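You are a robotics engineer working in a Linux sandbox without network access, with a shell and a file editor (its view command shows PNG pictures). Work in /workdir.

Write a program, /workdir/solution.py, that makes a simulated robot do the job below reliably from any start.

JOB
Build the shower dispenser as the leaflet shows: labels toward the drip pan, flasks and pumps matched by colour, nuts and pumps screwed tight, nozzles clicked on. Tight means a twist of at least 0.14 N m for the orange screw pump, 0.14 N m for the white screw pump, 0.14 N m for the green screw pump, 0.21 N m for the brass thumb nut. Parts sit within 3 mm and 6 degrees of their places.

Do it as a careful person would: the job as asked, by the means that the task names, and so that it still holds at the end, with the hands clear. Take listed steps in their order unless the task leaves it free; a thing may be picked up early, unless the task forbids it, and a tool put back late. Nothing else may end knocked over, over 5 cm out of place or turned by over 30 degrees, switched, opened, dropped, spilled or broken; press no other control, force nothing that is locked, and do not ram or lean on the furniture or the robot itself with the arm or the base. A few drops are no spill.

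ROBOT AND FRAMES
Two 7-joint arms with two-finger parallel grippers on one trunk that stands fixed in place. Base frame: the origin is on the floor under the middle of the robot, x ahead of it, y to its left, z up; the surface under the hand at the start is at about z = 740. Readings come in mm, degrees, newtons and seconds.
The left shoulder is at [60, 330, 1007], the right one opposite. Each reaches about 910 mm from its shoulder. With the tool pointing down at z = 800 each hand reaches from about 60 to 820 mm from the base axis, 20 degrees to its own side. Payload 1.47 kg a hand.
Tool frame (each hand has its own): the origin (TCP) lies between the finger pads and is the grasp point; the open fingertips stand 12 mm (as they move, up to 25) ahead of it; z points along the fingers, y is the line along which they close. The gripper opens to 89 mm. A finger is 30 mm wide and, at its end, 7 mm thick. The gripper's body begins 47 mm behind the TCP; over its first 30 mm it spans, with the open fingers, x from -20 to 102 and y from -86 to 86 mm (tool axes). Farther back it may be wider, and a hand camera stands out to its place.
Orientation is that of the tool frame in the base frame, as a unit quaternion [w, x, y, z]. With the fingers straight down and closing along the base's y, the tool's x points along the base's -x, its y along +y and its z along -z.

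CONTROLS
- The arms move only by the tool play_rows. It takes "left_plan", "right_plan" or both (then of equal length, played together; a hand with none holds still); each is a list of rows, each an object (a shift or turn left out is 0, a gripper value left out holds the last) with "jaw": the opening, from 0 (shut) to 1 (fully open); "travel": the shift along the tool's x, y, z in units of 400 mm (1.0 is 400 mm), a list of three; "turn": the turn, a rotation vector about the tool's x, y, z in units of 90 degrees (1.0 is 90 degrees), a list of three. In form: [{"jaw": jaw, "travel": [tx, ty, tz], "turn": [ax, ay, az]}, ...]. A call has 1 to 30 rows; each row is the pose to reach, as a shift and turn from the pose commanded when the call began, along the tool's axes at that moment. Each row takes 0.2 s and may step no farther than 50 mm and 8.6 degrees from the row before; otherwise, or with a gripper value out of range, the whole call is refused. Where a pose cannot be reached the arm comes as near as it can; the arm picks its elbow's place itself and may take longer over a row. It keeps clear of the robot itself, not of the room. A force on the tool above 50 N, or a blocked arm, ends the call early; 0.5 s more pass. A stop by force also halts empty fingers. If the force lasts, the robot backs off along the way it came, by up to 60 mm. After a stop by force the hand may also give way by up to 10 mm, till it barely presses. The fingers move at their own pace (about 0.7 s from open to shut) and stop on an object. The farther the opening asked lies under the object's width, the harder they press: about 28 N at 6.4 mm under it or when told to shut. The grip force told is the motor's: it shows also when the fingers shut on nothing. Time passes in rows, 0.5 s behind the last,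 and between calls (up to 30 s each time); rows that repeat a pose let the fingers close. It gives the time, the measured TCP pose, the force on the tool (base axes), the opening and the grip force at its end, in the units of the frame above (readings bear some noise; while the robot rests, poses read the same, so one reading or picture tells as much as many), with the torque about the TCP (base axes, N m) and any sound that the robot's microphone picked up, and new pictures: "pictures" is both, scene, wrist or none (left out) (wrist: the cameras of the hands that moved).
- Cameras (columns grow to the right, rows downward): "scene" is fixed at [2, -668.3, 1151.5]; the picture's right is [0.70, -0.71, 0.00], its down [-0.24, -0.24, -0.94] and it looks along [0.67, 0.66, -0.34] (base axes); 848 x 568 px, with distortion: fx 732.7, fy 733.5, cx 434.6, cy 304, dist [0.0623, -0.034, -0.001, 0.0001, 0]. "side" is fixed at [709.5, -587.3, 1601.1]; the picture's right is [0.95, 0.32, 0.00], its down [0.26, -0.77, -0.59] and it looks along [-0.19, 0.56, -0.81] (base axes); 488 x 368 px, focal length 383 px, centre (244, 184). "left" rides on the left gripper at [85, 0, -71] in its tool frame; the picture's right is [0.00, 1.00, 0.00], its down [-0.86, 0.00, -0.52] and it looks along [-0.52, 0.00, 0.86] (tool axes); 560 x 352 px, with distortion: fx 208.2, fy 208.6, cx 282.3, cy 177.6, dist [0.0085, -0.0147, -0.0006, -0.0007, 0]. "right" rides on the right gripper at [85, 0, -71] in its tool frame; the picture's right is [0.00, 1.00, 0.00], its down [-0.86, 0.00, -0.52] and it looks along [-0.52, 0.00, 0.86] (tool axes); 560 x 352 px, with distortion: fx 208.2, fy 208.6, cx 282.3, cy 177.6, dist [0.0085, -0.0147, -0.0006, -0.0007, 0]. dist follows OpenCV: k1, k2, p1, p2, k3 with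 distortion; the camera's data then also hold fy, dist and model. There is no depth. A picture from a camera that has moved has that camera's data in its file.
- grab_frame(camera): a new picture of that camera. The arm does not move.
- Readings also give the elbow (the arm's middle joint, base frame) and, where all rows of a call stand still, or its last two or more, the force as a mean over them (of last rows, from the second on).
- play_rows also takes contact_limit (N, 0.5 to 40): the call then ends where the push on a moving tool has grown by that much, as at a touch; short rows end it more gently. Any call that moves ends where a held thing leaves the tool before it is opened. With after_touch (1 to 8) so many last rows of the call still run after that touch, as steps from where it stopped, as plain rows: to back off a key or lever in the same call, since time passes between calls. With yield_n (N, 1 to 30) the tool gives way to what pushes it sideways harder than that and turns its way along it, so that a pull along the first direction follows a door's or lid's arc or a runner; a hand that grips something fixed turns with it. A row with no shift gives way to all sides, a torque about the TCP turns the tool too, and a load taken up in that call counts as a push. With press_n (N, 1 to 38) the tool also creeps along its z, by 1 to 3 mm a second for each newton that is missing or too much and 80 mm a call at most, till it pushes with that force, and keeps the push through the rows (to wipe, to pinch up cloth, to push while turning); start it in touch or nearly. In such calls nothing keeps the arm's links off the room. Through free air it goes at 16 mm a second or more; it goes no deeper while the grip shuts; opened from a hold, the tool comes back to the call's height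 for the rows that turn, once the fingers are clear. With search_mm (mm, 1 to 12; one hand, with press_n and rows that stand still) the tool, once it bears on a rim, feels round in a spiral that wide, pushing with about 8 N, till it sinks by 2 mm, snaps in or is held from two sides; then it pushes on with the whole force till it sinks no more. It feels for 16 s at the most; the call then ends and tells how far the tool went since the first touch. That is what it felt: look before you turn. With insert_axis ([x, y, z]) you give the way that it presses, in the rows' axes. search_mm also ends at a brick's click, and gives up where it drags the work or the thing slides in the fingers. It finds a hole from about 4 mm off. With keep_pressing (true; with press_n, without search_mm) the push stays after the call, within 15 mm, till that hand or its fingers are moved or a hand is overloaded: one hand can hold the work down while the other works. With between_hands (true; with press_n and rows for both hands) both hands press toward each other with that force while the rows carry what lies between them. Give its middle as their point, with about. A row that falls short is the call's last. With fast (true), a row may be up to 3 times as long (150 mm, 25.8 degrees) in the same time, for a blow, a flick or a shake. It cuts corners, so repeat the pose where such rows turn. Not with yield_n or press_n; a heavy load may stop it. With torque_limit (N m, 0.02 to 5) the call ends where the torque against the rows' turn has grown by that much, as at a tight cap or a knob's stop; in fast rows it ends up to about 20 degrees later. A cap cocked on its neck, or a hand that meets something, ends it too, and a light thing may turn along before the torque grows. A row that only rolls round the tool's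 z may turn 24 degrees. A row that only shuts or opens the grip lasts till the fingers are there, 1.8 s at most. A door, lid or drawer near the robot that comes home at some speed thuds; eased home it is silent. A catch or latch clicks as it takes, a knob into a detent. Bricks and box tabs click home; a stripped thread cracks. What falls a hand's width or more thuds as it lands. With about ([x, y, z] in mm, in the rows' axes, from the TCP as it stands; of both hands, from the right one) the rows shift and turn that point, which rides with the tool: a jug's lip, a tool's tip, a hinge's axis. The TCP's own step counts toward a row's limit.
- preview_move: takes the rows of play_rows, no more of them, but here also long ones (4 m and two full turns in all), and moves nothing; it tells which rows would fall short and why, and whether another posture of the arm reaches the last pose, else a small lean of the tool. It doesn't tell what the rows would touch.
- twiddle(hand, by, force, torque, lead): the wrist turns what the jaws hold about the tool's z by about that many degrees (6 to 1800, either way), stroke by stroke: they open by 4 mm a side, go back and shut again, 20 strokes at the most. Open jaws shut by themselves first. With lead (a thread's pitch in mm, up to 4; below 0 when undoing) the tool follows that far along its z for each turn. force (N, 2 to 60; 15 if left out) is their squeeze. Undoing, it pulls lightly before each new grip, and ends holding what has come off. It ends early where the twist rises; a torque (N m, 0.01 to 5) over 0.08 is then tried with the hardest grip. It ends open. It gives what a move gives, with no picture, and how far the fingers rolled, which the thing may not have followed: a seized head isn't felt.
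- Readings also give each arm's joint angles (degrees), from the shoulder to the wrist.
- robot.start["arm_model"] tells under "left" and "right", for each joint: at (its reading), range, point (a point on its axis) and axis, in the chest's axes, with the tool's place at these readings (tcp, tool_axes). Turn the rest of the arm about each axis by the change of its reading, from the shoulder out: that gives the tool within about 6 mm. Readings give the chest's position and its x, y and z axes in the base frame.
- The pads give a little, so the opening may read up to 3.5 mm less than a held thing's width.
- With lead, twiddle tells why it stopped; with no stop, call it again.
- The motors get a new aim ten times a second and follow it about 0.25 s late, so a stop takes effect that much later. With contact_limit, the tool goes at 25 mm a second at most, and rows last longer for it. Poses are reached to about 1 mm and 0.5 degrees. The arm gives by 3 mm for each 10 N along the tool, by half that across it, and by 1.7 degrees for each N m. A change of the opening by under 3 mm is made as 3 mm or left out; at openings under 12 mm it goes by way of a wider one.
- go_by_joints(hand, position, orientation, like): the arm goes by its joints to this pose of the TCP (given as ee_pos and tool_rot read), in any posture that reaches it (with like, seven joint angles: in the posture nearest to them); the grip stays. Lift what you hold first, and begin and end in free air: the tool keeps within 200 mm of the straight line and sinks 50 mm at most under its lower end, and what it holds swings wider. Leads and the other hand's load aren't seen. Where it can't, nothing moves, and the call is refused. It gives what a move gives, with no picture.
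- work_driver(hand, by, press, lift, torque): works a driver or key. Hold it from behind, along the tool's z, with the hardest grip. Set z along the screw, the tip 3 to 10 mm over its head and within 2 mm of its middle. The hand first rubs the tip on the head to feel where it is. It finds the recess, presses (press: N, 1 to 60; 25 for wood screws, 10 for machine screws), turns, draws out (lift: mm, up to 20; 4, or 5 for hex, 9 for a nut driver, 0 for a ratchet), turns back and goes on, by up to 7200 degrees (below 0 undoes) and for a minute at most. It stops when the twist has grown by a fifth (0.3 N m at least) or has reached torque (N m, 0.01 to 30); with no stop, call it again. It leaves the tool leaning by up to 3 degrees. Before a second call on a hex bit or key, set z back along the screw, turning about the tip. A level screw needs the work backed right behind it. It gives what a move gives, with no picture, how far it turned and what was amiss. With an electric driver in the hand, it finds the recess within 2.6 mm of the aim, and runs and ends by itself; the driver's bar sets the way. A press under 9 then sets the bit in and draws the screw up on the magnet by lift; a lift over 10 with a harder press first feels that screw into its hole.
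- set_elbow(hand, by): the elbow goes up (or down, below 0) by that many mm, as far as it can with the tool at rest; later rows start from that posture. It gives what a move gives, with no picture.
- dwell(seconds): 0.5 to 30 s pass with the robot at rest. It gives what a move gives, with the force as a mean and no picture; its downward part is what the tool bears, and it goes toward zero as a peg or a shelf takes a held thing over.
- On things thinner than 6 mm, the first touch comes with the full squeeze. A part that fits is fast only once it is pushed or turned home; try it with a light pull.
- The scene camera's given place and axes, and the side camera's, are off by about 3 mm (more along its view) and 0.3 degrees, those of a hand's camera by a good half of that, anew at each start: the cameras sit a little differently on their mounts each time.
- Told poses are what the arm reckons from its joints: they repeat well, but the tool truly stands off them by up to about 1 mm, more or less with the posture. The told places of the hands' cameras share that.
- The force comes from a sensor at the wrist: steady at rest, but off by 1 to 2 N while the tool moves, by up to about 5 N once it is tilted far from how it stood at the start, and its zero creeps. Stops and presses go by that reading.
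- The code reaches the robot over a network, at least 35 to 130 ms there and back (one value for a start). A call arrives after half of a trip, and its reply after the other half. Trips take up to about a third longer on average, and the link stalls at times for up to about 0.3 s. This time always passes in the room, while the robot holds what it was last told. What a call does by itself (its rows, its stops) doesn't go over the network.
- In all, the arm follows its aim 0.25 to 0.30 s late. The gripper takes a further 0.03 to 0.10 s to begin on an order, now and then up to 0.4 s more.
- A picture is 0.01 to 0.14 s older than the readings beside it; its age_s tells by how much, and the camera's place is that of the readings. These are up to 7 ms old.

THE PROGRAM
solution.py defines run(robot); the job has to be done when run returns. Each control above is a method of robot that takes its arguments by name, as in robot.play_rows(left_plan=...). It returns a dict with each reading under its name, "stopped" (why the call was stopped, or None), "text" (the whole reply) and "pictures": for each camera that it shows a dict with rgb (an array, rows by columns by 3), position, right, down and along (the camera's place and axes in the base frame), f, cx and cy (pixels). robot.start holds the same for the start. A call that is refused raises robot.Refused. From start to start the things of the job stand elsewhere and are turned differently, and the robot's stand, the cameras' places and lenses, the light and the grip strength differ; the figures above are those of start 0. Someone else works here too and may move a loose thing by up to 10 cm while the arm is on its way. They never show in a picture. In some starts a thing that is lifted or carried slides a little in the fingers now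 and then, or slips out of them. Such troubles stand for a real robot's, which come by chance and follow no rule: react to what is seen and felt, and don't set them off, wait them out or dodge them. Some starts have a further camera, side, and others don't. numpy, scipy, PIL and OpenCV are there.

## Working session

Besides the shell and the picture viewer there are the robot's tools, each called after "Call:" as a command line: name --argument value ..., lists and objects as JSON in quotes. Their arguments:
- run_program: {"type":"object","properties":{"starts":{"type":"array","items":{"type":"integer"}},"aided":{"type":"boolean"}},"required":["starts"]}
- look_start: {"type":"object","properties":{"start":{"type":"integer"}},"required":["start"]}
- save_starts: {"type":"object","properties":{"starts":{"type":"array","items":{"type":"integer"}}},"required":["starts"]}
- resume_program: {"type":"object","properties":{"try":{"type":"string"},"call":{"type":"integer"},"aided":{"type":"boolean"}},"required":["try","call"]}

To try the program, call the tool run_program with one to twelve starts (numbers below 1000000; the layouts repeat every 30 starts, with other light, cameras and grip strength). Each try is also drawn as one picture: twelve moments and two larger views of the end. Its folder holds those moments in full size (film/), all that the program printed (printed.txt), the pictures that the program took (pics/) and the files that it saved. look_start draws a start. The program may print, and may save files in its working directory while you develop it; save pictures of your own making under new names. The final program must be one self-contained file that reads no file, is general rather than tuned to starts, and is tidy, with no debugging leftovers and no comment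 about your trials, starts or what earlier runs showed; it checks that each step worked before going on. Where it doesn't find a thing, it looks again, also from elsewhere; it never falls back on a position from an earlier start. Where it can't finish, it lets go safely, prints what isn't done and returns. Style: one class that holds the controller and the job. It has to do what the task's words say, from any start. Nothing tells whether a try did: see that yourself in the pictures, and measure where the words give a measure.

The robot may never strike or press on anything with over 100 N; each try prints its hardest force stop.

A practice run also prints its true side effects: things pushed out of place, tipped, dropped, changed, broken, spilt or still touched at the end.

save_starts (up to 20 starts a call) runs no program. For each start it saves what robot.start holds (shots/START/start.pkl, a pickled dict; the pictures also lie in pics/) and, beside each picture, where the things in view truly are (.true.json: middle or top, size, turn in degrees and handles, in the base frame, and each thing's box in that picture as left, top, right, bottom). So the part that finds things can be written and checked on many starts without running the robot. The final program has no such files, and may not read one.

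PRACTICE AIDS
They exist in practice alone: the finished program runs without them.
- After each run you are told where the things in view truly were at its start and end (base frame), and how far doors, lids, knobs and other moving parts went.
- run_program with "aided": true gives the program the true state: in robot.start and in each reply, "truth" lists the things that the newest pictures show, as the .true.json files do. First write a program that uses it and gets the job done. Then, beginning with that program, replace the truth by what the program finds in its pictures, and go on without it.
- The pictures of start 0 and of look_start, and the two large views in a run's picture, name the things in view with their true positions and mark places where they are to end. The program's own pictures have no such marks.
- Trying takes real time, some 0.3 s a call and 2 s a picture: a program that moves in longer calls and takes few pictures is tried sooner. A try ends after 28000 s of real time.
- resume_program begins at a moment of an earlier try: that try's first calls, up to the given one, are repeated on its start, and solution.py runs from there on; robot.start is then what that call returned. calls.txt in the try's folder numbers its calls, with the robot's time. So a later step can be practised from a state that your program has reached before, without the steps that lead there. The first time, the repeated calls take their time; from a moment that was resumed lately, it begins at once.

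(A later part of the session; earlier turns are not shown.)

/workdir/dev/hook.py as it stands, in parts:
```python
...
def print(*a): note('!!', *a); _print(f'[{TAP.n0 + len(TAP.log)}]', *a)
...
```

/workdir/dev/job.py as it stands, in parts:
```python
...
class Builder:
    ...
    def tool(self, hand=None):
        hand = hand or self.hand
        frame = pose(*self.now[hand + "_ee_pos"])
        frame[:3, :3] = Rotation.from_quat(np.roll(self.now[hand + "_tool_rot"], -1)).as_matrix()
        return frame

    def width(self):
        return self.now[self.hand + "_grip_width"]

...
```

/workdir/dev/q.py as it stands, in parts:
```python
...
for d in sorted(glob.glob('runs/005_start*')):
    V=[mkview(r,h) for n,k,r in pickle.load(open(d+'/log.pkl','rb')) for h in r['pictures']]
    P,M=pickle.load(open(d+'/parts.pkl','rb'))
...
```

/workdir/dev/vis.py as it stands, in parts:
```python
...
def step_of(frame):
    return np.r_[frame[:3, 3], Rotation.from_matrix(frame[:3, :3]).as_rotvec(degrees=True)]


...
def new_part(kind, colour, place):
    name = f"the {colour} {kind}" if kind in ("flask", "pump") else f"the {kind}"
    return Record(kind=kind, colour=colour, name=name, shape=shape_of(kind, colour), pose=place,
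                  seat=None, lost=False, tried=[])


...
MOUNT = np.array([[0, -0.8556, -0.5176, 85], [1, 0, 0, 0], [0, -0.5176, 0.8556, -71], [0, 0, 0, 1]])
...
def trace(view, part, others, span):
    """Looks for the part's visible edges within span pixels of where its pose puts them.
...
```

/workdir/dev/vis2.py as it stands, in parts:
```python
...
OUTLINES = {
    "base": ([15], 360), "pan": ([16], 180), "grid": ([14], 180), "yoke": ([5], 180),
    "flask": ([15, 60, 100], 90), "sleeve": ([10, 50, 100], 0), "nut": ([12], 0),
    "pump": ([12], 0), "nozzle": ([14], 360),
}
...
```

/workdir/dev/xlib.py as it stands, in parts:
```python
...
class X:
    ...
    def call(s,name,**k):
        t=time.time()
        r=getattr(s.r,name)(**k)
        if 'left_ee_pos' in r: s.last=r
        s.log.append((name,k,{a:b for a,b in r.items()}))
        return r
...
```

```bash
            if plan := self.choose(sorted(plans, key=lambda found: found.effort)):
                self.place(plan)
                return plan.part
            self.set_aside(parts[0], goal, pitches)
        raise RuntimeError(f"{parts[0].name} is out of reach")

    def install(self, kind, colour, seat):
        part = None
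        for _ in range(ATTEMPTS):
            try:
                self.recover()
                if part is None or part.seat is None:
                    part = self.bring(kind, colour, seat)
                if kind in THREADS:
                    self.tighten(part)
                if kind == "nozzle":
                    self.click(part)
                self.confirm(part, at_level(part.seat, seat[2, 3]))
                return True
            except (RuntimeError, self.robot.Refused) as setback:
                print(f"Trying again: {setback}.")
        return False

    def steps(self):
        yoke_level = PLATE + SLEEVE_TOP
        yield "pan", "blue", pose(PAN_X, 0, PLATE)
        yield "grid", "steel", pose(PAN_X, 0, PLATE + 3.6)
        for colour, y in self.pockets.items():
            yield "flask", colour, pose(FLASK_X, y, PLATE)
        for y in (POST_Y, -POST_Y):
            yield "sleeve", "black", pose(FLASK_X, y, PLATE)
        yield "yoke", "steel", pose(FLASK_X, 0, yoke_level)
        for y in (POST_Y, -POST_Y):
            yield "nut", "brass", pose(FLASK_X, y, yoke_level + 6)
        for colour, y in self.pockets.items():
            yield "pump", colour, pose(FLASK_X, y, yoke_level + 9)
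        for y in POCKETS:
            yield "nozzle", "black", pose(FLASK_X, y, yoke_level + 33)

    def build(self):
        self.survey()
        for step in self.steps():
            self.install(*step)
        self.park()


def run(robot):
    Builder(robot).build()
EOF
cat > dev/hook.py <<'EOF'


# ---- dev only
import pickle, base64, traceback, time, zlib
np.set_printoptions(suppress=True, linewidth=200, precision=2)
DEV = True; NOTES = []; TAP = None
def note(*a): NOTES.append(f'[{TAP.n0 + len(TAP.log)}] ' + ' '.join(str(x) for x in a))
_print = print
def print(*a): note('!!', *a); _print(f'[{TAP.n0 + len(TAP.log)}]', *a)
def show(f):
    s = step_of(f); return '(%.1f %.1f %.1f|%.1f %.1f %.1f)' % tuple(s)
def extra(r):
    return ' | '.join(l[:400] for l in r['text'].split('\n') if l and not l.startswith(('left_', 'right_', 'chest', 'clock', 'left joints', 'right joints')))
class Tap:
    def __init__(s, robot): s.r, s.start, s.log, s.n0 = robot, robot.start, [], 0
    def __getattr__(s, n):
        f = getattr(s.r, n)
        if not callable(f) or n == 'Refused': return f
        def g(**k):
            r = f(**k); d = dict(r)
            d['pictures'] = {h: {**p, 'rgb': cv2.imencode('.png', np.asarray(p['rgb']))[1]} for h, p in r.get('pictures', {}).items()}
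            s.log.append((n, k, d)); return r
        return g
FITS = []; _fit = fit
def fit(part, views, others, freedoms):
    before = part.pose; q = _fit(part, views, others, freedoms)
    FITS.append((TAP.n0 + len(TAP.log), part.kind, part.colour, before, part.pose, q, [(v.call, v.mount) for v in views], [(o.kind, o.colour, o.pose) for o in others if o is not part], freedoms))
    return q
_look = Builder.look
def look(self):
    v = _look(self); v.call = TAP.n0 + len(TAP.log) - 1; return v
Builder.look = look
def run(robot):
    global TAP
    tap = TAP = Tap(robot); b = Builder(tap); first = 0; cps = {}
    def cp(i): cps[i] = pickle.dumps((i, tap.n0 + len(tap.log), {k: v for k, v in b.__dict__.items() if k not in ('robot', 'now')}))
    try:
        if STATE:
            first, tap.n0, st = pickle.loads(zlib.decompress(base64.b64decode(STATE))); b.__dict__.update(st)
        else:
            b.survey()
        if EXTRA: exec(EXTRA, globals(), dict(b=b, robot=tap, cp=cp))
        for i, step in enumerate(b.steps()):
            if i < first: continue
            cp(i)
            if i >= LAST: break
            note(f'== step {i} {step[0]} {step[1]} t={b.now.get("clock")} cpu={time.process_time():.0f}')
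            if not b.install(*step): print('FAILED step', i); break
        else:
            b.park(); print('all done')
    except Exception:
        note(traceback.format_exc()); print(traceback.format_exc()[-160:])
    cp(200)
    open('notes.txt', 'w').write('\n'.join(NOTES) + '\n')
    pickle.dump(cps, open('cps.pkl', 'wb')); pickle.dump((tap.log, FITS, tap.n0), open('log.pkl', 'wb'))
EOF
cat > dev/build.py <<'EOF'
# build.py [final] [from=RUN:STEP] [last=N] [extra=FILE]
import sys,pickle,base64,zlib,glob
a=dict(x.split('=') if '=' in x else (x,1) for x in sys.argv[1:])
s=''.join(open('/workdir/dev/'+f).read() for f in('vis.py','vis2.py','job.py'))
if 'final' in a:
    s=''.join(l for l in s.splitlines(True) if not l.rstrip().endswith('# dev'))
else:
    st=''
    if 'from' in a:
        r,i=a['from'].split(':');d=glob.glob(f'/workdir/runs/{r}')[0];c=pickle.load(open(d+'/cps.pkl','rb'))[int(i)]
        st=base64.b64encode(zlib.compress(c)).decode();print('resume',d,'call',pickle.loads(c)[1])
    s+=open('/workdir/dev/hook.py').read()+f"STATE={st!r}\nLAST={a.get('last',99)}\nEXTRA={open(a['extra']).read() if 'extra' in a else ''!r}\n"
open('/workdir/solution.py','w').write(s);compile(s,'s','exec')
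EOF
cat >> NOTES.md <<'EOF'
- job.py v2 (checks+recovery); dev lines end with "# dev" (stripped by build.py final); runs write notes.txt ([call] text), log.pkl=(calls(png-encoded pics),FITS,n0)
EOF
python3 dev/build.py; df -h /workdir | tail -1
```

```text
/dev/vda        252G  2.2G   80G   3% /
```

Call:
run_program --starts '[31]'

```text
start 31: the program ran to its end; ended at 1007 s after 545 calls; force stops 0; side effects: none; picture: runs/017_start31/film.png
truly, at the start (base frame, mm): dispenser base middle [538.0, -43.0, 809.0], turned -89.0 degrees; square shampoo flask middle [770.0, 381.0, 803.0], turned -101.0 degrees; square conditioner flask middle [723.0, 201.0, 803.0], turned -82.0 degrees; square body wash flask middle [683.0, 345.0, 803.0], turned -124.0 degrees; yoke plate middle [715.0, 0.0, 759.0], turned -90.0 degrees; post sleeve middle [578.0, 237.0, 793.0], turned -66.0 degrees; post sleeve middle [615.0, 166.0, 793.0], turned -79.0 degrees; blue drip pan middle [446.0, 273.0, 750.0], turned -90.0 degrees; drip grid middle [422.0, -7.0, 755.0], turned -98.0 degrees; orange screw pump middle [670.0, -300.0, 803.0], turned -90.0 degrees; black nozzle middle [550.0, -243.0, 749.0], turned -107.0 degrees; white screw pump middle [670.0, -360.0, 803.0], turned -90.0 degrees; black nozzle middle [567.0, -317.0, 749.0], turned -60.0 degrees; green screw pump middle [670.0, -240.0, 803.0], turned -90.0 degrees; black nozzle middle [447.0, -318.0, 749.0], turned -92.0 degrees; brass thumb nut middle [402.0, -126.0, 750.0], turned -86.0 degrees
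truly, at the end (base frame, mm): dispenser base middle [538.0, -43.0, 809.0], turned -89.0 degrees; square shampoo flask middle [565.0, 26.0, 816.0], turned -89.0 degrees; square conditioner flask middle [567.0, -43.0, 816.0], turned -89.0 degrees; square body wash flask middle [567.0, -110.0, 816.0], turned -89.0 degrees; yoke plate middle [567.0, -43.0, 867.0], turned -89.0 degrees; post sleeve middle [568.0, -165.0, 805.0], turned -20.0 degrees; post sleeve middle [565.0, 80.0, 805.0], turned -64.0 degrees; blue drip pan middle [505.0, -43.0, 762.0], turned -89.0 degrees; drip grid middle [505.0, -44.0, 771.0], turned 90.0 degrees; orange screw pump middle [670.0, -300.0, 803.0], turned -90.0 degrees; black nozzle middle [550.0, -243.0, 749.0], turned -107.0 degrees; white screw pump middle [670.0, -360.0, 803.0], turned -90.0 degrees; black nozzle middle [567.0, -317.0, 749.0], turned -60.0 degrees; green screw pump middle [670.0, -240.0, 803.0], turned -90.0 degrees; black nozzle middle [447.0, -318.0, 749.0], turned -92.0 degrees; brass thumb nut middle [402.0, -126.0, 750.0], turned -86.0 degrees
[72] Trying again: the grid slipped out of the fingers.
[126] Trying again: the grid is not where it was.
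[173] Trying again: the grid is not where it was.
[218] Trying again: the grid slipped out of the fingers.
[257] Trying again: the grid slipped out of the fingers.
[433] Trying again: the sleeve has shifted in the fingers.
[545] 
  File "solution.py", line 1183, in confirm
    if DEV: raise KeyError("unconfirmed")  # dev
            ^^^^^^^^^^^^^^^^^^^^^^^^^^^^^
KeyError: 'unconfirmed'
```

```bash
cd /workdir && cat runs/017_start31/notes.txt | cut -c1-190 | head -150
```

```text
[29]  see flask 4 (0.1 0.1 0.0|0.0 0.0 0.2) q0.75 s0.89
[29]  label [nan  1. nan nan]
[33]  label [4.4 1.  nan nan]
[33]  see flask 4 (-0.1 -0.1 0.0|0.0 0.0 0.3) q0.68 s0.83
[33]  label [1.  nan nan 6.4]
[33]  see sleeve 4 (0.0 0.0 0.0|0.0 0.0 0.0) q0.91 s0.99
[33]  see sleeve 4 (0.0 0.0 0.0|0.0 0.0 0.0) q0.95 s0.97
[33]  see pan 4 (-0.0 0.0 0.0|0.0 0.0 -0.0) q0.82 s0.99
[33]  see yoke 4 (0.0 0.0 0.0|0.0 0.0 -0.0) q0.81 s0.99
[33]  see grid 4 (-0.0 -0.0 0.0|0.0 0.0 0.0) q0.64 s0.93
[33]  see flask 4 (-0.1 0.0 0.0|0.0 0.0 0.1) q0.53 s0.87
[33]  label [4.8 0.6 nan nan]
[33]  see nut 4 (-0.0 -0.0 0.0|0.0 0.0 0.0) q0.77 s0.99
[33]  see nut 4 (-0.0 -0.0 0.0|0.0 0.0 0.0) q0.68 s0.74
[33]  see pump 4 (0.0 -0.0 0.0|0.0 0.0 0.0) q0.50 s0.98
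[33]  see pump 4 (0.0 0.0 0.0|0.0 0.0 0.0) q0.54 s0.95
[33]  see pump 4 (0.0 0.0 0.0|0.0 0.0 0.0) q0.55 s0.62
[33]  see nozzle 4 (-0.0 -0.0 0.0|0.0 0.0 -0.1) q0.96 s0.97
[33]  see nozzle 4 (-0.0 0.0 0.0|0.0 0.0 0.0) q0.93 s0.99
[33]  see nozzle 4 (0.0 -0.0 0.0|0.0 0.0 -0.0) q0.94 s0.77
[33] == step 0 pan blue t=86.5 cpu=31
[34] plan ('left', 8, 90) 6.6
[38]  see base 2 (0.5 0.3 0.1|0.0 -0.0 0.0) q0.76 s0.90
[40]  see pan 1 (0.7 -0.6 0.0|0.0 0.0 -0.3) q0.76 s0.99
[42]  see pan 1 (0.3 -0.0 0.0|0.0 0.0 0.4) q0.61 s0.97
[44]  grip 42.0 (0.2 -0.1 0.3|-0.0 0.1 0.1)
[50]  slide (-0.2 -0.0 0.4|-0.0 -0.2 -0.0) q0.93/0.88 w42.0
[53]  lower [ 0.1  0.   0.9  0.1 -0.   0.3] [0.2, 0.1, 0.4]
[62]  see base 2 (-0.1 0.2 -0.4|0.0 -0.0 0.0) q0.70 s0.92
[62]  see pan 3 (-0.8 0.2 1.5|-0.6 0.2 -0.2) q0.78 s0.86
[62] == step 1 grid steel t=145.2 cpu=34
[63] plan ('left', 0, 90) 4.2
[65]  see grid 1 (0.7 0.5 0.0|0.0 0.0 -0.0) q0.97 s0.99
[67]  see grid 1 (0.3 0.4 0.0|0.0 0.0 0.0) q0.86 s0.98
[69]  grip 6.0 (0.7 -0.1 -0.4|-0.1 -0.1 -0.1)
[72] SLIP from (421.9 -6.8 740.3|0.0 0.0 -8.3) at (421.2 -5.9 889.5|-0.0 0.0 -8.4) to (421.9 -6.3 890.1|-0.0 -0.0 -8.4) stopped in row 4 (left hand): the held thing left the tool; the comman
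[72] !! Trying again: the grid slipped out of the fingers.
[84] found the grid (406.2 -6.7 740.0|0.0 0.0 -10.0) 0.84
[85] preview left hand would fall short: row 5, 6 (row 5: joint 7 at its end (1 is at the shoulder); short by 1.0 mm and 10.0 degrees; another posture of the arm r
[115]  see grid 6 (0.3 -0.0 0.0|0.0 0.0 0.1) q0.74 s0.98
[116] plan ('right', 0, 270) 4.2
[122]  see base 2 (-0.2 -0.3 0.2|-0.0 -0.0 0.0) q0.68 s0.94
[124]  see grid 1 (-0.2 -0.3 0.0|0.0 0.0 -0.2) q0.96 s1.00
[126]  see grid 1 (0.6 0.1 0.0|0.0 0.0 0.0) q0.82 s0.22
[126] !! Trying again: the grid is not where it was.
[136] found the grid (406.2 -7.0 740.0|0.0 0.0 -10.1) 0.78
[137] preview right hand would fall short: row 5 (row 5: joint 7 at its end (1 is at the shoulder); short by 80.0 mm and 2.0 degrees; another posture of the arm rea
[163]  see grid 5 (0.5 0.2 0.0|0.0 0.0 0.0) q0.71 s0.59
[164] plan ('left', 8, 90) 4.9
[169]  see base 2 (0.3 0.3 -0.1|0.0 -0.0 -0.0) q0.70 s0.93
[171]  see grid 1 (-0.0 0.3 0.0|0.0 0.0 0.1) q0.98 s1.00
[173]  see grid 1 (0.1 0.1 0.0|0.0 0.0 0.0) q0.85 s0.00
[173] !! Trying again: the grid is not where it was.
[183] found the grid (406.4 -6.4 740.0|0.0 0.0 -10.0) 0.71
[203]  see grid 4 (0.2 -0.3 0.0|0.0 0.0 0.1) q0.75 s0.99
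[204] plan ('left', -8, 90) 5.0
[209]  see base 2 (0.0 0.1 -0.1|0.0 -0.0 0.0) q0.71 s0.93
[211]  see grid 1 (-0.0 0.1 0.0|0.0 0.0 -0.0) q0.97 s0.99
[213]  see grid 1 (0.1 0.4 0.0|0.0 0.0 0.1) q0.83 s0.98
[215]  grip 6.0 (0.3 -0.1 -0.1|0.1 0.1 0.0)
[218] SLIP from (406.6 -6.6 740.3|0.0 0.0 -9.9) at (406.1 -5.7 875.8|-0.1 -0.1 -10.0) to (406.7 -6.3 890.1|0.1 0.0 -9.9) stopped in row 4 (left hand): the held thing left the tool; the comma
[218] !! Trying again: the grid slipped out of the fingers.
[228] found the grid (413.1 -9.7 740.0|0.0 0.0 -12.7) 0.8
[242]  see grid 3 (0.2 0.1 0.0|0.0 0.0 0.1) q0.76 s0.98
[243] plan ('left', 0, 90) 5.1
[248]  see base 2 (-0.1 0.1 -0.2|0.0 -0.0 0.0) q0.71 s0.93
[250]  see grid 1 (0.1 -0.0 0.0|0.0 0.0 -0.1) q0.97 s0.99
[252]  see grid 1 (0.1 0.4 0.0|0.0 0.0 0.1) q0.85 s0.98
[254]  grip 6.0 (-0.4 -0.0 -1.2|0.1 -0.1 -0.0)
[257] SLIP from (413.5 -9.3 740.3|0.0 0.0 -12.6) at (413.4 -9.5 875.7|-0.1 -0.1 -12.6) to (413.5 -9.6 890.1|-0.0 0.0 -12.7) stopped in row 4 (left hand): the held thing left the tool; the co
[257] !! Trying again: the grid slipped out of the fingers.
[268] found the grid (397.5 -7.7 740.0|0.0 0.0 -18.6) 0.79
[282]  see grid 3 (0.1 0.1 0.0|0.0 0.0 -0.1) q0.63 s0.99
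[284] plan ('left', 0, 270) 5.0
[289]  see base 2 (-0.0 -0.1 -0.1|0.0 -0.0 -0.0) q0.71 s0.94
[292]  see grid 1 (-0.1 -0.3 0.0|0.0 0.0 0.1) q0.97 s1.00
[294]  see grid 1 (0.2 -0.0 0.0|0.0 0.0 0.0) q0.86 s0.71
[296]  grip 6.0 (-0.1 -0.0 -0.2|-0.2 0.1 0.1)
[302]  slide (0.3 0.0 -0.9|-0.0 0.5 0.0) q0.70/0.70 w6.0
[306]  lower [-0.7  1.4  1.1  0.  -0.  -0.2] [-0.4, 0.5, 0.2]
[315]  see base 2 (-0.1 0.0 0.1|0.0 -0.0 0.0) q0.70 s0.95
[315]  see grid 3 (0.1 0.0 -1.5|-0.0 0.3 -0.0) q0.34 s1.00
[315] == step 2 flask orange t=619.2 cpu=65
[317] plan ('left', -30, 90) 11.2
[319]  see flask 1 (-0.2 -0.9 0.0|0.0 0.0 -0.0) q0.73 s1.00
[321]  see flask 1 (0.1 -0.0 0.0|0.0 0.0 -0.1) q0.75 s1.00
[323]  grip 44.0 (-1.3 0.0 -0.0|-0.1 0.0 -0.1)
[329]  slide (-0.1 0.0 0.1|0.0 0.3 -0.0) q0.77/0.75 w44.0
[333]  lower [-0.2 -0.3  0.4 -0.1  0.1  0.2] [-1.1, 0.2, 4.5]
[342]  see base 2 (0.2 -0.2 -0.1|0.0 -0.0 0.0) q0.72 s0.92
[342]  see flask 3 (-0.7 0.8 0.5|0.1 0.3 0.1) q0.73 s0.92
[342]  label 6.1
[342] == step 3 flask white t=666.7 cpu=68
[343] plan ('left', 8, 90) 4.5
[345]  see flask 1 (0.4 -0.3 0.0|0.0 0.0 -0.3) q0.79 s0.93
[347]  see flask 1 (-0.2 0.0 0.0|0.0 0.0 -0.2) q0.77 s0.90
[349]  grip 44.4 (0.4 -0.4 0.2|-0.1 -0.1 0.1)
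[355]  slide (0.1 0.0 0.0|0.0 -0.1 -0.0) q0.42/0.68 w44.4
[359]  lower [ 0.2 -0.4  1.2  0.  -0.  -0.3] [-0.6, 0.4, 0.5]
[368]  see base 2 (-0.0 -0.0 -0.0|0.0 -0.0 0.0) q0.68 s0.92
[368]  see flask 3 (0.3 -0.4 0.2|-0.2 0.3 1.1) q0.51 s0.73
[368]  label 3.8
[368] == step 4 flask green t=711.3 cpu=71
[369] plan ('left', 8, 90) 3.9
[371]  see flask 1 (0.3 0.1 0.0|0.0 0.0 -0.2) q0.75 s1.00
[373]  see flask 1 (-0.0 0.3 0.0|0.0 0.0 0.1) q0.67 s1.00
[375]  grip 44.0 (0.3 0.5 0.4|0.2 0.2 -0.1)
[381]  slide (-0.6 0.1 1.6|0.0 1.2 0.0) q0.60/0.63 w44.0
[385]  lower [-0.4 -0.2 -1.2 -0.2  0.1 -0.2] [-0.6, 0.5, 2.7]
[394]  see base 2 (0.1 0.2 -0.3|0.0 -0.0 0.0) q0.61 s0.90
[394]  see flask 3 (-0.8 -0.6 1.0|-0.3 0.3 0.2) q0.66 s0.93
[394]  label 6.8
[394] == step 5 sleeve black t=757.2 cpu=73
[395] plan ('left', 0, 30) 4.0
[397]  see sleeve 1 (-0.2 -0.7 0.0|0.0 0.0 0.0) q0.93 s1.00
[399]  see sleeve 1 (-0.2 -0.2 0.0|0.0 0.0 0.0) q0.83 s1.00
[401]  grip 22.8 (0.2 -0.0 -0.0|-0.3 0.1 -0.1)
[407]  slide (1.5 0.1 -1.1|0.0 -0.7 -0.0) q0.98/0.91 w22.8
[411]  lower [-1.4 -0.4  2.5 -0.   0.  -0.1] [-3.7, -1.5, 1.6]
[420]  see base 2 (-0.0 0.2 -0.3|0.0 -0.0 -0.0) q0.65 s0.89
[420]  see sleeve 3 (-0.6 -0.5 2.7|0.1 0.0 -0.0) q0.95 s0.89
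[420] == step 6 sleeve black t=799.4 cpu=76
[421] plan ('left', 15, 45) 5.8
[423]  see sleeve 1 (0.3 -0.5 0.0|0.0 0.0 0.0) q0.94 s0.99
[425]  see sleeve 1 (0.1 -0.3 0.0|0.0 0.0 0.0) q0.81 s0.99
[427]  grip 22.8 (-0.8 -0.1 -0.1|0.1 0.1 0.2)
[433]  slide (-0.1 0.1 0.1|0.0 0.1 0.0) q0.43/0.90 w22.8
[433] !! Trying again: the sleeve has shifted in the fingers.
[437]  slide (0.5 -0.0 -0.4|-0.0 -0.2 -0.0) q0.92/0.00 w22.8
[451] found the sleeve (578.5 237.7 740.0|0.0 0.0 0.0) 0.97
[452] preview left hand would fall short: row 6 (row 6: joint 7 at its end (1 is at the shoulder); short by 10.0 mm and 1.0 degrees; another posture of the arm reac
[461]  see sleeve 2 (0.0 -0.0 0.0|0.0 0.0 0.0) q0.93 s1.00
[462] plan ('left', 15, 60) 5.9
[467]  see base 2 (0.1 0.0 0.0|0.0 0.0 -0.0) q0.66 s0.91
[469]  see sleeve 1 (0.2 -0.4 0.0|0.0 0.0 0.0) q0.95 s0.99
[471]  see sleeve 1 (-0.2 -0.2 0.0|0.0 0.0 0.0) q0.82 s0.99
[473]  grip 22.4 (-0.2 -0.1 -0.0|0.2 -0.2 0.1)
[479]  slide (0.2 0.1 -0.2|0.0 -0.1 0.0) q0.46/0.88 w22.4
[483]  lower [-0.5 -1.   1.7 -0.   0.2  0.3] [-0.4, 0.0, 0.5]
[492]  see base 2 (-0.1 -0.3 0.2|0.0 -0.0 0.0) q0.65 s0.90
[492]  see sleeve 3 (-0.6 -0.2 2.3|-0.2 0.2 0.0) q0.82 s0.98
[492] == step 7 yoke steel t=921.1 cpu=81
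[494] plan ('left', 25, 90) 7.8
[496]  see yoke 1 (-0.1 0.6 0.0|0.0 0.0 -0.0) q0.97 s1.00
[498]  see yoke 1 (0.3 0.0 0.0|0.0 0.0 -0.0) q0.91 s0.76
[500]  grip 38.0 (0.3 0.4 -0.2|0.2 -0.1 0.2)
[506]  slide (0.1 0.0 0.1|-0.0 -0.1 0.0) q0.79/0.87 w38.0
[510]  lower [ 0.4 -0.4 -0.4 -0.3 -0.2  0.1] [0.1, -0.3, 2.8]
[518]  see base 2 (-0.2 -0.1 0.1|0.0 -0.0 0.0) q0.67 s0.90
[518]  see yoke 3 (0.8 -0.7 6.7|-0.4 -0.6 -0.1) q0.66 s0.88
```

```bash
cd /workdir && cat > dev/off.py <<'EOF'
import pickle,json,glob,time,sys
exec(open('dev/vis.py').read()+open('dev/vis2.py').read())
np.set_printoptions(suppress=True,linewidth=200,precision=2)
def mkview(r,h,mount=MOUNT):
    p=r['pictures'][h];tool=np.eye(4);tool[:3,:3]=Rotation.from_matrix(np.array([p['right'],p['down'],p['along']]).T@MOUNT[:3,:3].T).as_matrix();tool[:3,3]=r[h+'_ee_pos']
    rgb=p['rgb'] if p['rgb'].ndim==3 else cv2.imdecode(p['rgb'],1)
    return Record(image=cv2.GaussianBlur(rgb.astype('f4'),(0,0),.6),rgb=rgb,lens=p,tool=tool,mount=mount,opening=r[h+'_grip_width'],hand=h,masks=None,layers={})
def truth(s):
    al={}
    for f in glob.glob(f'shots/{s%30}/pics/*.true.json'):
        for t in json.load(open(f))['things']: al[(t['name'],tuple(t['centre']))]=t
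    out=[]
    for t in al.values():
        k=[k for k in OUTLINES if k in t['name']][-1] if 'yoke' not in t['name'] else 'yoke'
        x,y,z=t['centre'];a=t['yaw']+90
        if k=='nozzle': x+=14.5*np.cos(np.radians(a));y+=14.5*np.sin(np.radians(a))
        out.append((k,x,y,a))
    return out
def draw(view,parts,sc=2,only=None):
    im=cv2.resize(view.rgb,None,fx=sc,fy=sc,interpolation=cv2.INTER_CUBIC)
    for p in only or parts:
        t=trace(view,p,parts,2)
        if t:
            for u,o,w in zip(t.pixel,t.offset,t.weight): cv2.circle(im,tuple(np.round(u*sc+(sc-1)/2).astype(int)),1,(0,255,255) if abs(o)<.9 and w>.3 else (255,0,255),-1)
    return im
def show(f): return '(%.1f %.1f %.1f|%.1f %.1f %.1f)' % tuple(step_of(f))
class Run:
    def __init__(s,name):
        s.d=glob.glob(f'runs/{name}')[0];x=pickle.load(open(s.d+'/log.pkl','rb'));s.L,s.F=x[:2];s.n0=x[2] if len(x)>2 else 0
    def view(s,c,mount=MOUNT):
        r=s.L[c-s.n0][2];v=mkview(r,list(r['pictures'])[0],mount);v.call=c;return v
    def shots(s,a=0,b=1e9): return [i+s.n0 for i,x in enumerate(s.L) if x[2].get('pictures') and a<=i+s.n0<b]
    def fit(s,call,kind=None,i=-1):
        c,k,col,before,after,q,vs,oth,fr=[f for f in s.F if f[0]==call and kind in(None,f[1])][i]
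        p=new_part(k,col,after);p.before=before;p.q=q;p.fr=fr
        return p,[s.view(*v) for v in vs],[new_part(*o) for o in oth]
def save(ims,cols,out='v/a.png'):
    h=max(i.shape[0] for i in ims);w=max(i.shape[1] for i in ims);M=np.zeros((h*-(-len(ims)//cols),w*cols,3),'u1')
    for n,i in enumerate(ims): M[n//cols*h:n//cols*h+i.shape[0],n%cols*w:n%cols*w+i.shape[1]]=i
    cv2.imwrite(out,M[...,::-1])
def label(im,t): im=im.copy();cv2.putText(im,str(t),(4,14),0,.5,(255,255,0));return im
EOF
cat > dev/calls.py <<'EOF'
# calls.py RUN a b [j]: compact call list
exec(open('dev/off.py').read())
R=Run(sys.argv[1])
for i,(n,k,r) in enumerate(R.L,R.n0):
    if int(sys.argv[2])<=i<int(sys.argv[3]) and 'clock' in r:
        h=k.get('hand') or ('left' if 'left_plan' in k else 'right')
        o={a:b for a,b in k.items() if not a.endswith('_plan') and a not in('hand','insert_axis')}
        ex=' | '.join(l[:70] for l in r['text'].split('\n') if l and not l.startswith(('left_','right_','chest','clock','left joints','right joints')) and 'pics/' not in l)
        print(i,h[0],r['clock'],r[h+'_ee_pos'],'w',r[h+'_grip_width'],r[h+'_grasp_force'],'F',r[h+'_wrist_force'],'T',r[h+'_ft_torque'],*([np.round(r[h+'_joint angles']).astype(int)] if len(sys.argv)>4 else []),*o.values(),ex[:200])
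EOF
cat > dev/pics.py <<'EOF'
# pics.py RUN cols scale call|a-b|f:call[:kind] ... -> v/a.png
exec(open('dev/off.py').read())
R=Run(sys.argv[1]);sc=float(sys.argv[3]);ims=[]
for a in sys.argv[4:]:
    if a.startswith('f:'):
        a=a.split(':');p,V,O=R.fit(int(a[1]),*a[2:]);ims+=[label(draw(v,[p]+O,sc,[p]),v.call) for v in V]
    else:
        x=[int(i) for i in a.split('-')];ims+=[label(cv2.resize(R.view(c).rgb,None,fx=sc,fy=sc,interpolation=cv2.INTER_CUBIC),c) for c in R.shots(x[0],x[-1]+1)]
save(ims,int(sys.argv[2]))
EOF
python3 dev/calls.py 017_start31 66 73; python3 dev/calls.py 017_start31 214 219;python3 dev/calls.py 017_start31 295 301; python3 dev/calls.py 017_start31 507 514; python3 dev/pics.py 017_start31 2 1.3 69 125 172 f:433 505 512-518
```

```text
66 l 156.9 [421.7, -7.2, 810.0] w 17.6 0.1 F [0.1, 0.2, 0.0] T [-0.02, 0.02, 0.01] wrist 
67 l 159.2 [421.9, -7.5, 784.2] w 17.6 0.1 F [0.0, 0.2, 0.3] T [-0.02, 0.01, 0.01] 6 
68 l 160.7 [421.9, -7.5, 784.3] w 6.0 27.3 F [0.0, 0.4, 0.1] T [-0.07, 0.01, 0.01] 
69 l 161.7 [421.8, -7.4, 784.3] w 6.0 27.8 F [0.0, 0.3, 0.2] T [-0.06, 0.02, 0.01] wrist 
70 l 163.1 [421.8, -7.0, 796.4] w 6.0 28.0 F [0.0, 0.4, -0.6] T [-0.05, -0.01, 0.0] 10 
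71 l 164.7 [421.2, -6.6, 933.5] w 0.0 22.5 F [-0.3, 0.3, 0.3] T [-0.02, -0.03, 0.02] stopped in row 4 (left hand): the held thing left the tool; the comman
214 l 435.4 [406.2, -9.5, 785.8] w 6.0 27.7 F [-0.8, 0.1, 1.1] T [0.14, -0.06, 0.08] 
215 l 436.4 [406.3, -9.5, 785.7] w 6.0 28.0 F [-0.5, 0.1, 0.5] T [-0.14, -0.06, 0.01] wrist 
216 l 437.8 [405.8, -9.1, 797.8] w 6.0 27.4 F [-0.4, 0.3, -0.9] T [-0.03, -0.06, 0.0] 10 
217 l 439.1 [405.5, -8.5, 921.3] w 0.0 22.1 F [0.0, 0.0, 0.3] T [0.01, 0.02, 0.03] stopped in row 4 (left hand): the held thing left the tool; the comman
295 l 585.7 [397.5, -8.0, 784.1] w 6.0 27.0 F [-0.7, 0.3, -0.1] T [-0.03, -0.07, 0.02] 
296 l 586.8 [397.6, -8.0, 784.1] w 6.0 27.2 F [-0.6, 0.2, 0.0] T [-0.02, -0.06, 0.02] wrist 
297 l 588.1 [397.3, -7.4, 796.0] w 6.0 27.7 F [-0.6, 0.0, -1.1] T [0.02, -0.1, 0.01] 10 
298 l 589.6 [397.2, -7.4, 933.8] w 6.0 28.0 F [-0.4, 0.0, -1.2] T [0.02, -0.06, 0.02] 
299 l 594.2 [505.5, -42.5, 933.8] w 6.0 27.5 F [-0.4, -0.1, -0.6] T [0.02, -0.07, 0.0] 
300 l 599.3 [504.3, -42.9, 821.1] w 6.0 27.9 F [-0.5, 0.2, -0.7] T [-0.03, -0.07, 0.02] 8 
507 l 948.9 [566.3, -33.8, 905.1] w 38.0 27.6 F [-0.6, 0.1, -1.4] T [0.01, -0.08, 0.03] 5.5 
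508 l 951.5 [566.4, -34.3, 894.7] w 38.0 28.7 F [-0.7, 0.5, -1.2] T [-0.05, -0.08, 0.04] 3.5 
509 l 952.5 [566.7, -34.4, 888.2] w 38.0 27.7 F [0.1, -0.3, 2.8] T [-0.06, -0.05, 0.0] 7 
510 l 954.5 [566.5, -34.4, 888.2] w 46.4 0.0 F [-0.6, 0.3, 0.1] T [-0.04, -0.07, 0.04] 
511 l 955.6 [566.3, -34.3, 930.6] w 46.4 0.1 F [-0.1, -0.1, -0.6] T [-0.03, 0.01, 0.0] 
512 l 957.0 [566.6, -34.3, 931.1] w 88.8 0.1 F [-0.4, 0.2, -0.1] T [-0.04, -0.03, 0.03] 
513 l 958.0 [566.6, -34.3, 931.1] w 88.8 0.0 F [-0.3, 0.2, -0.2] T [-0.03, -0.02, 0.01] wrist 
```

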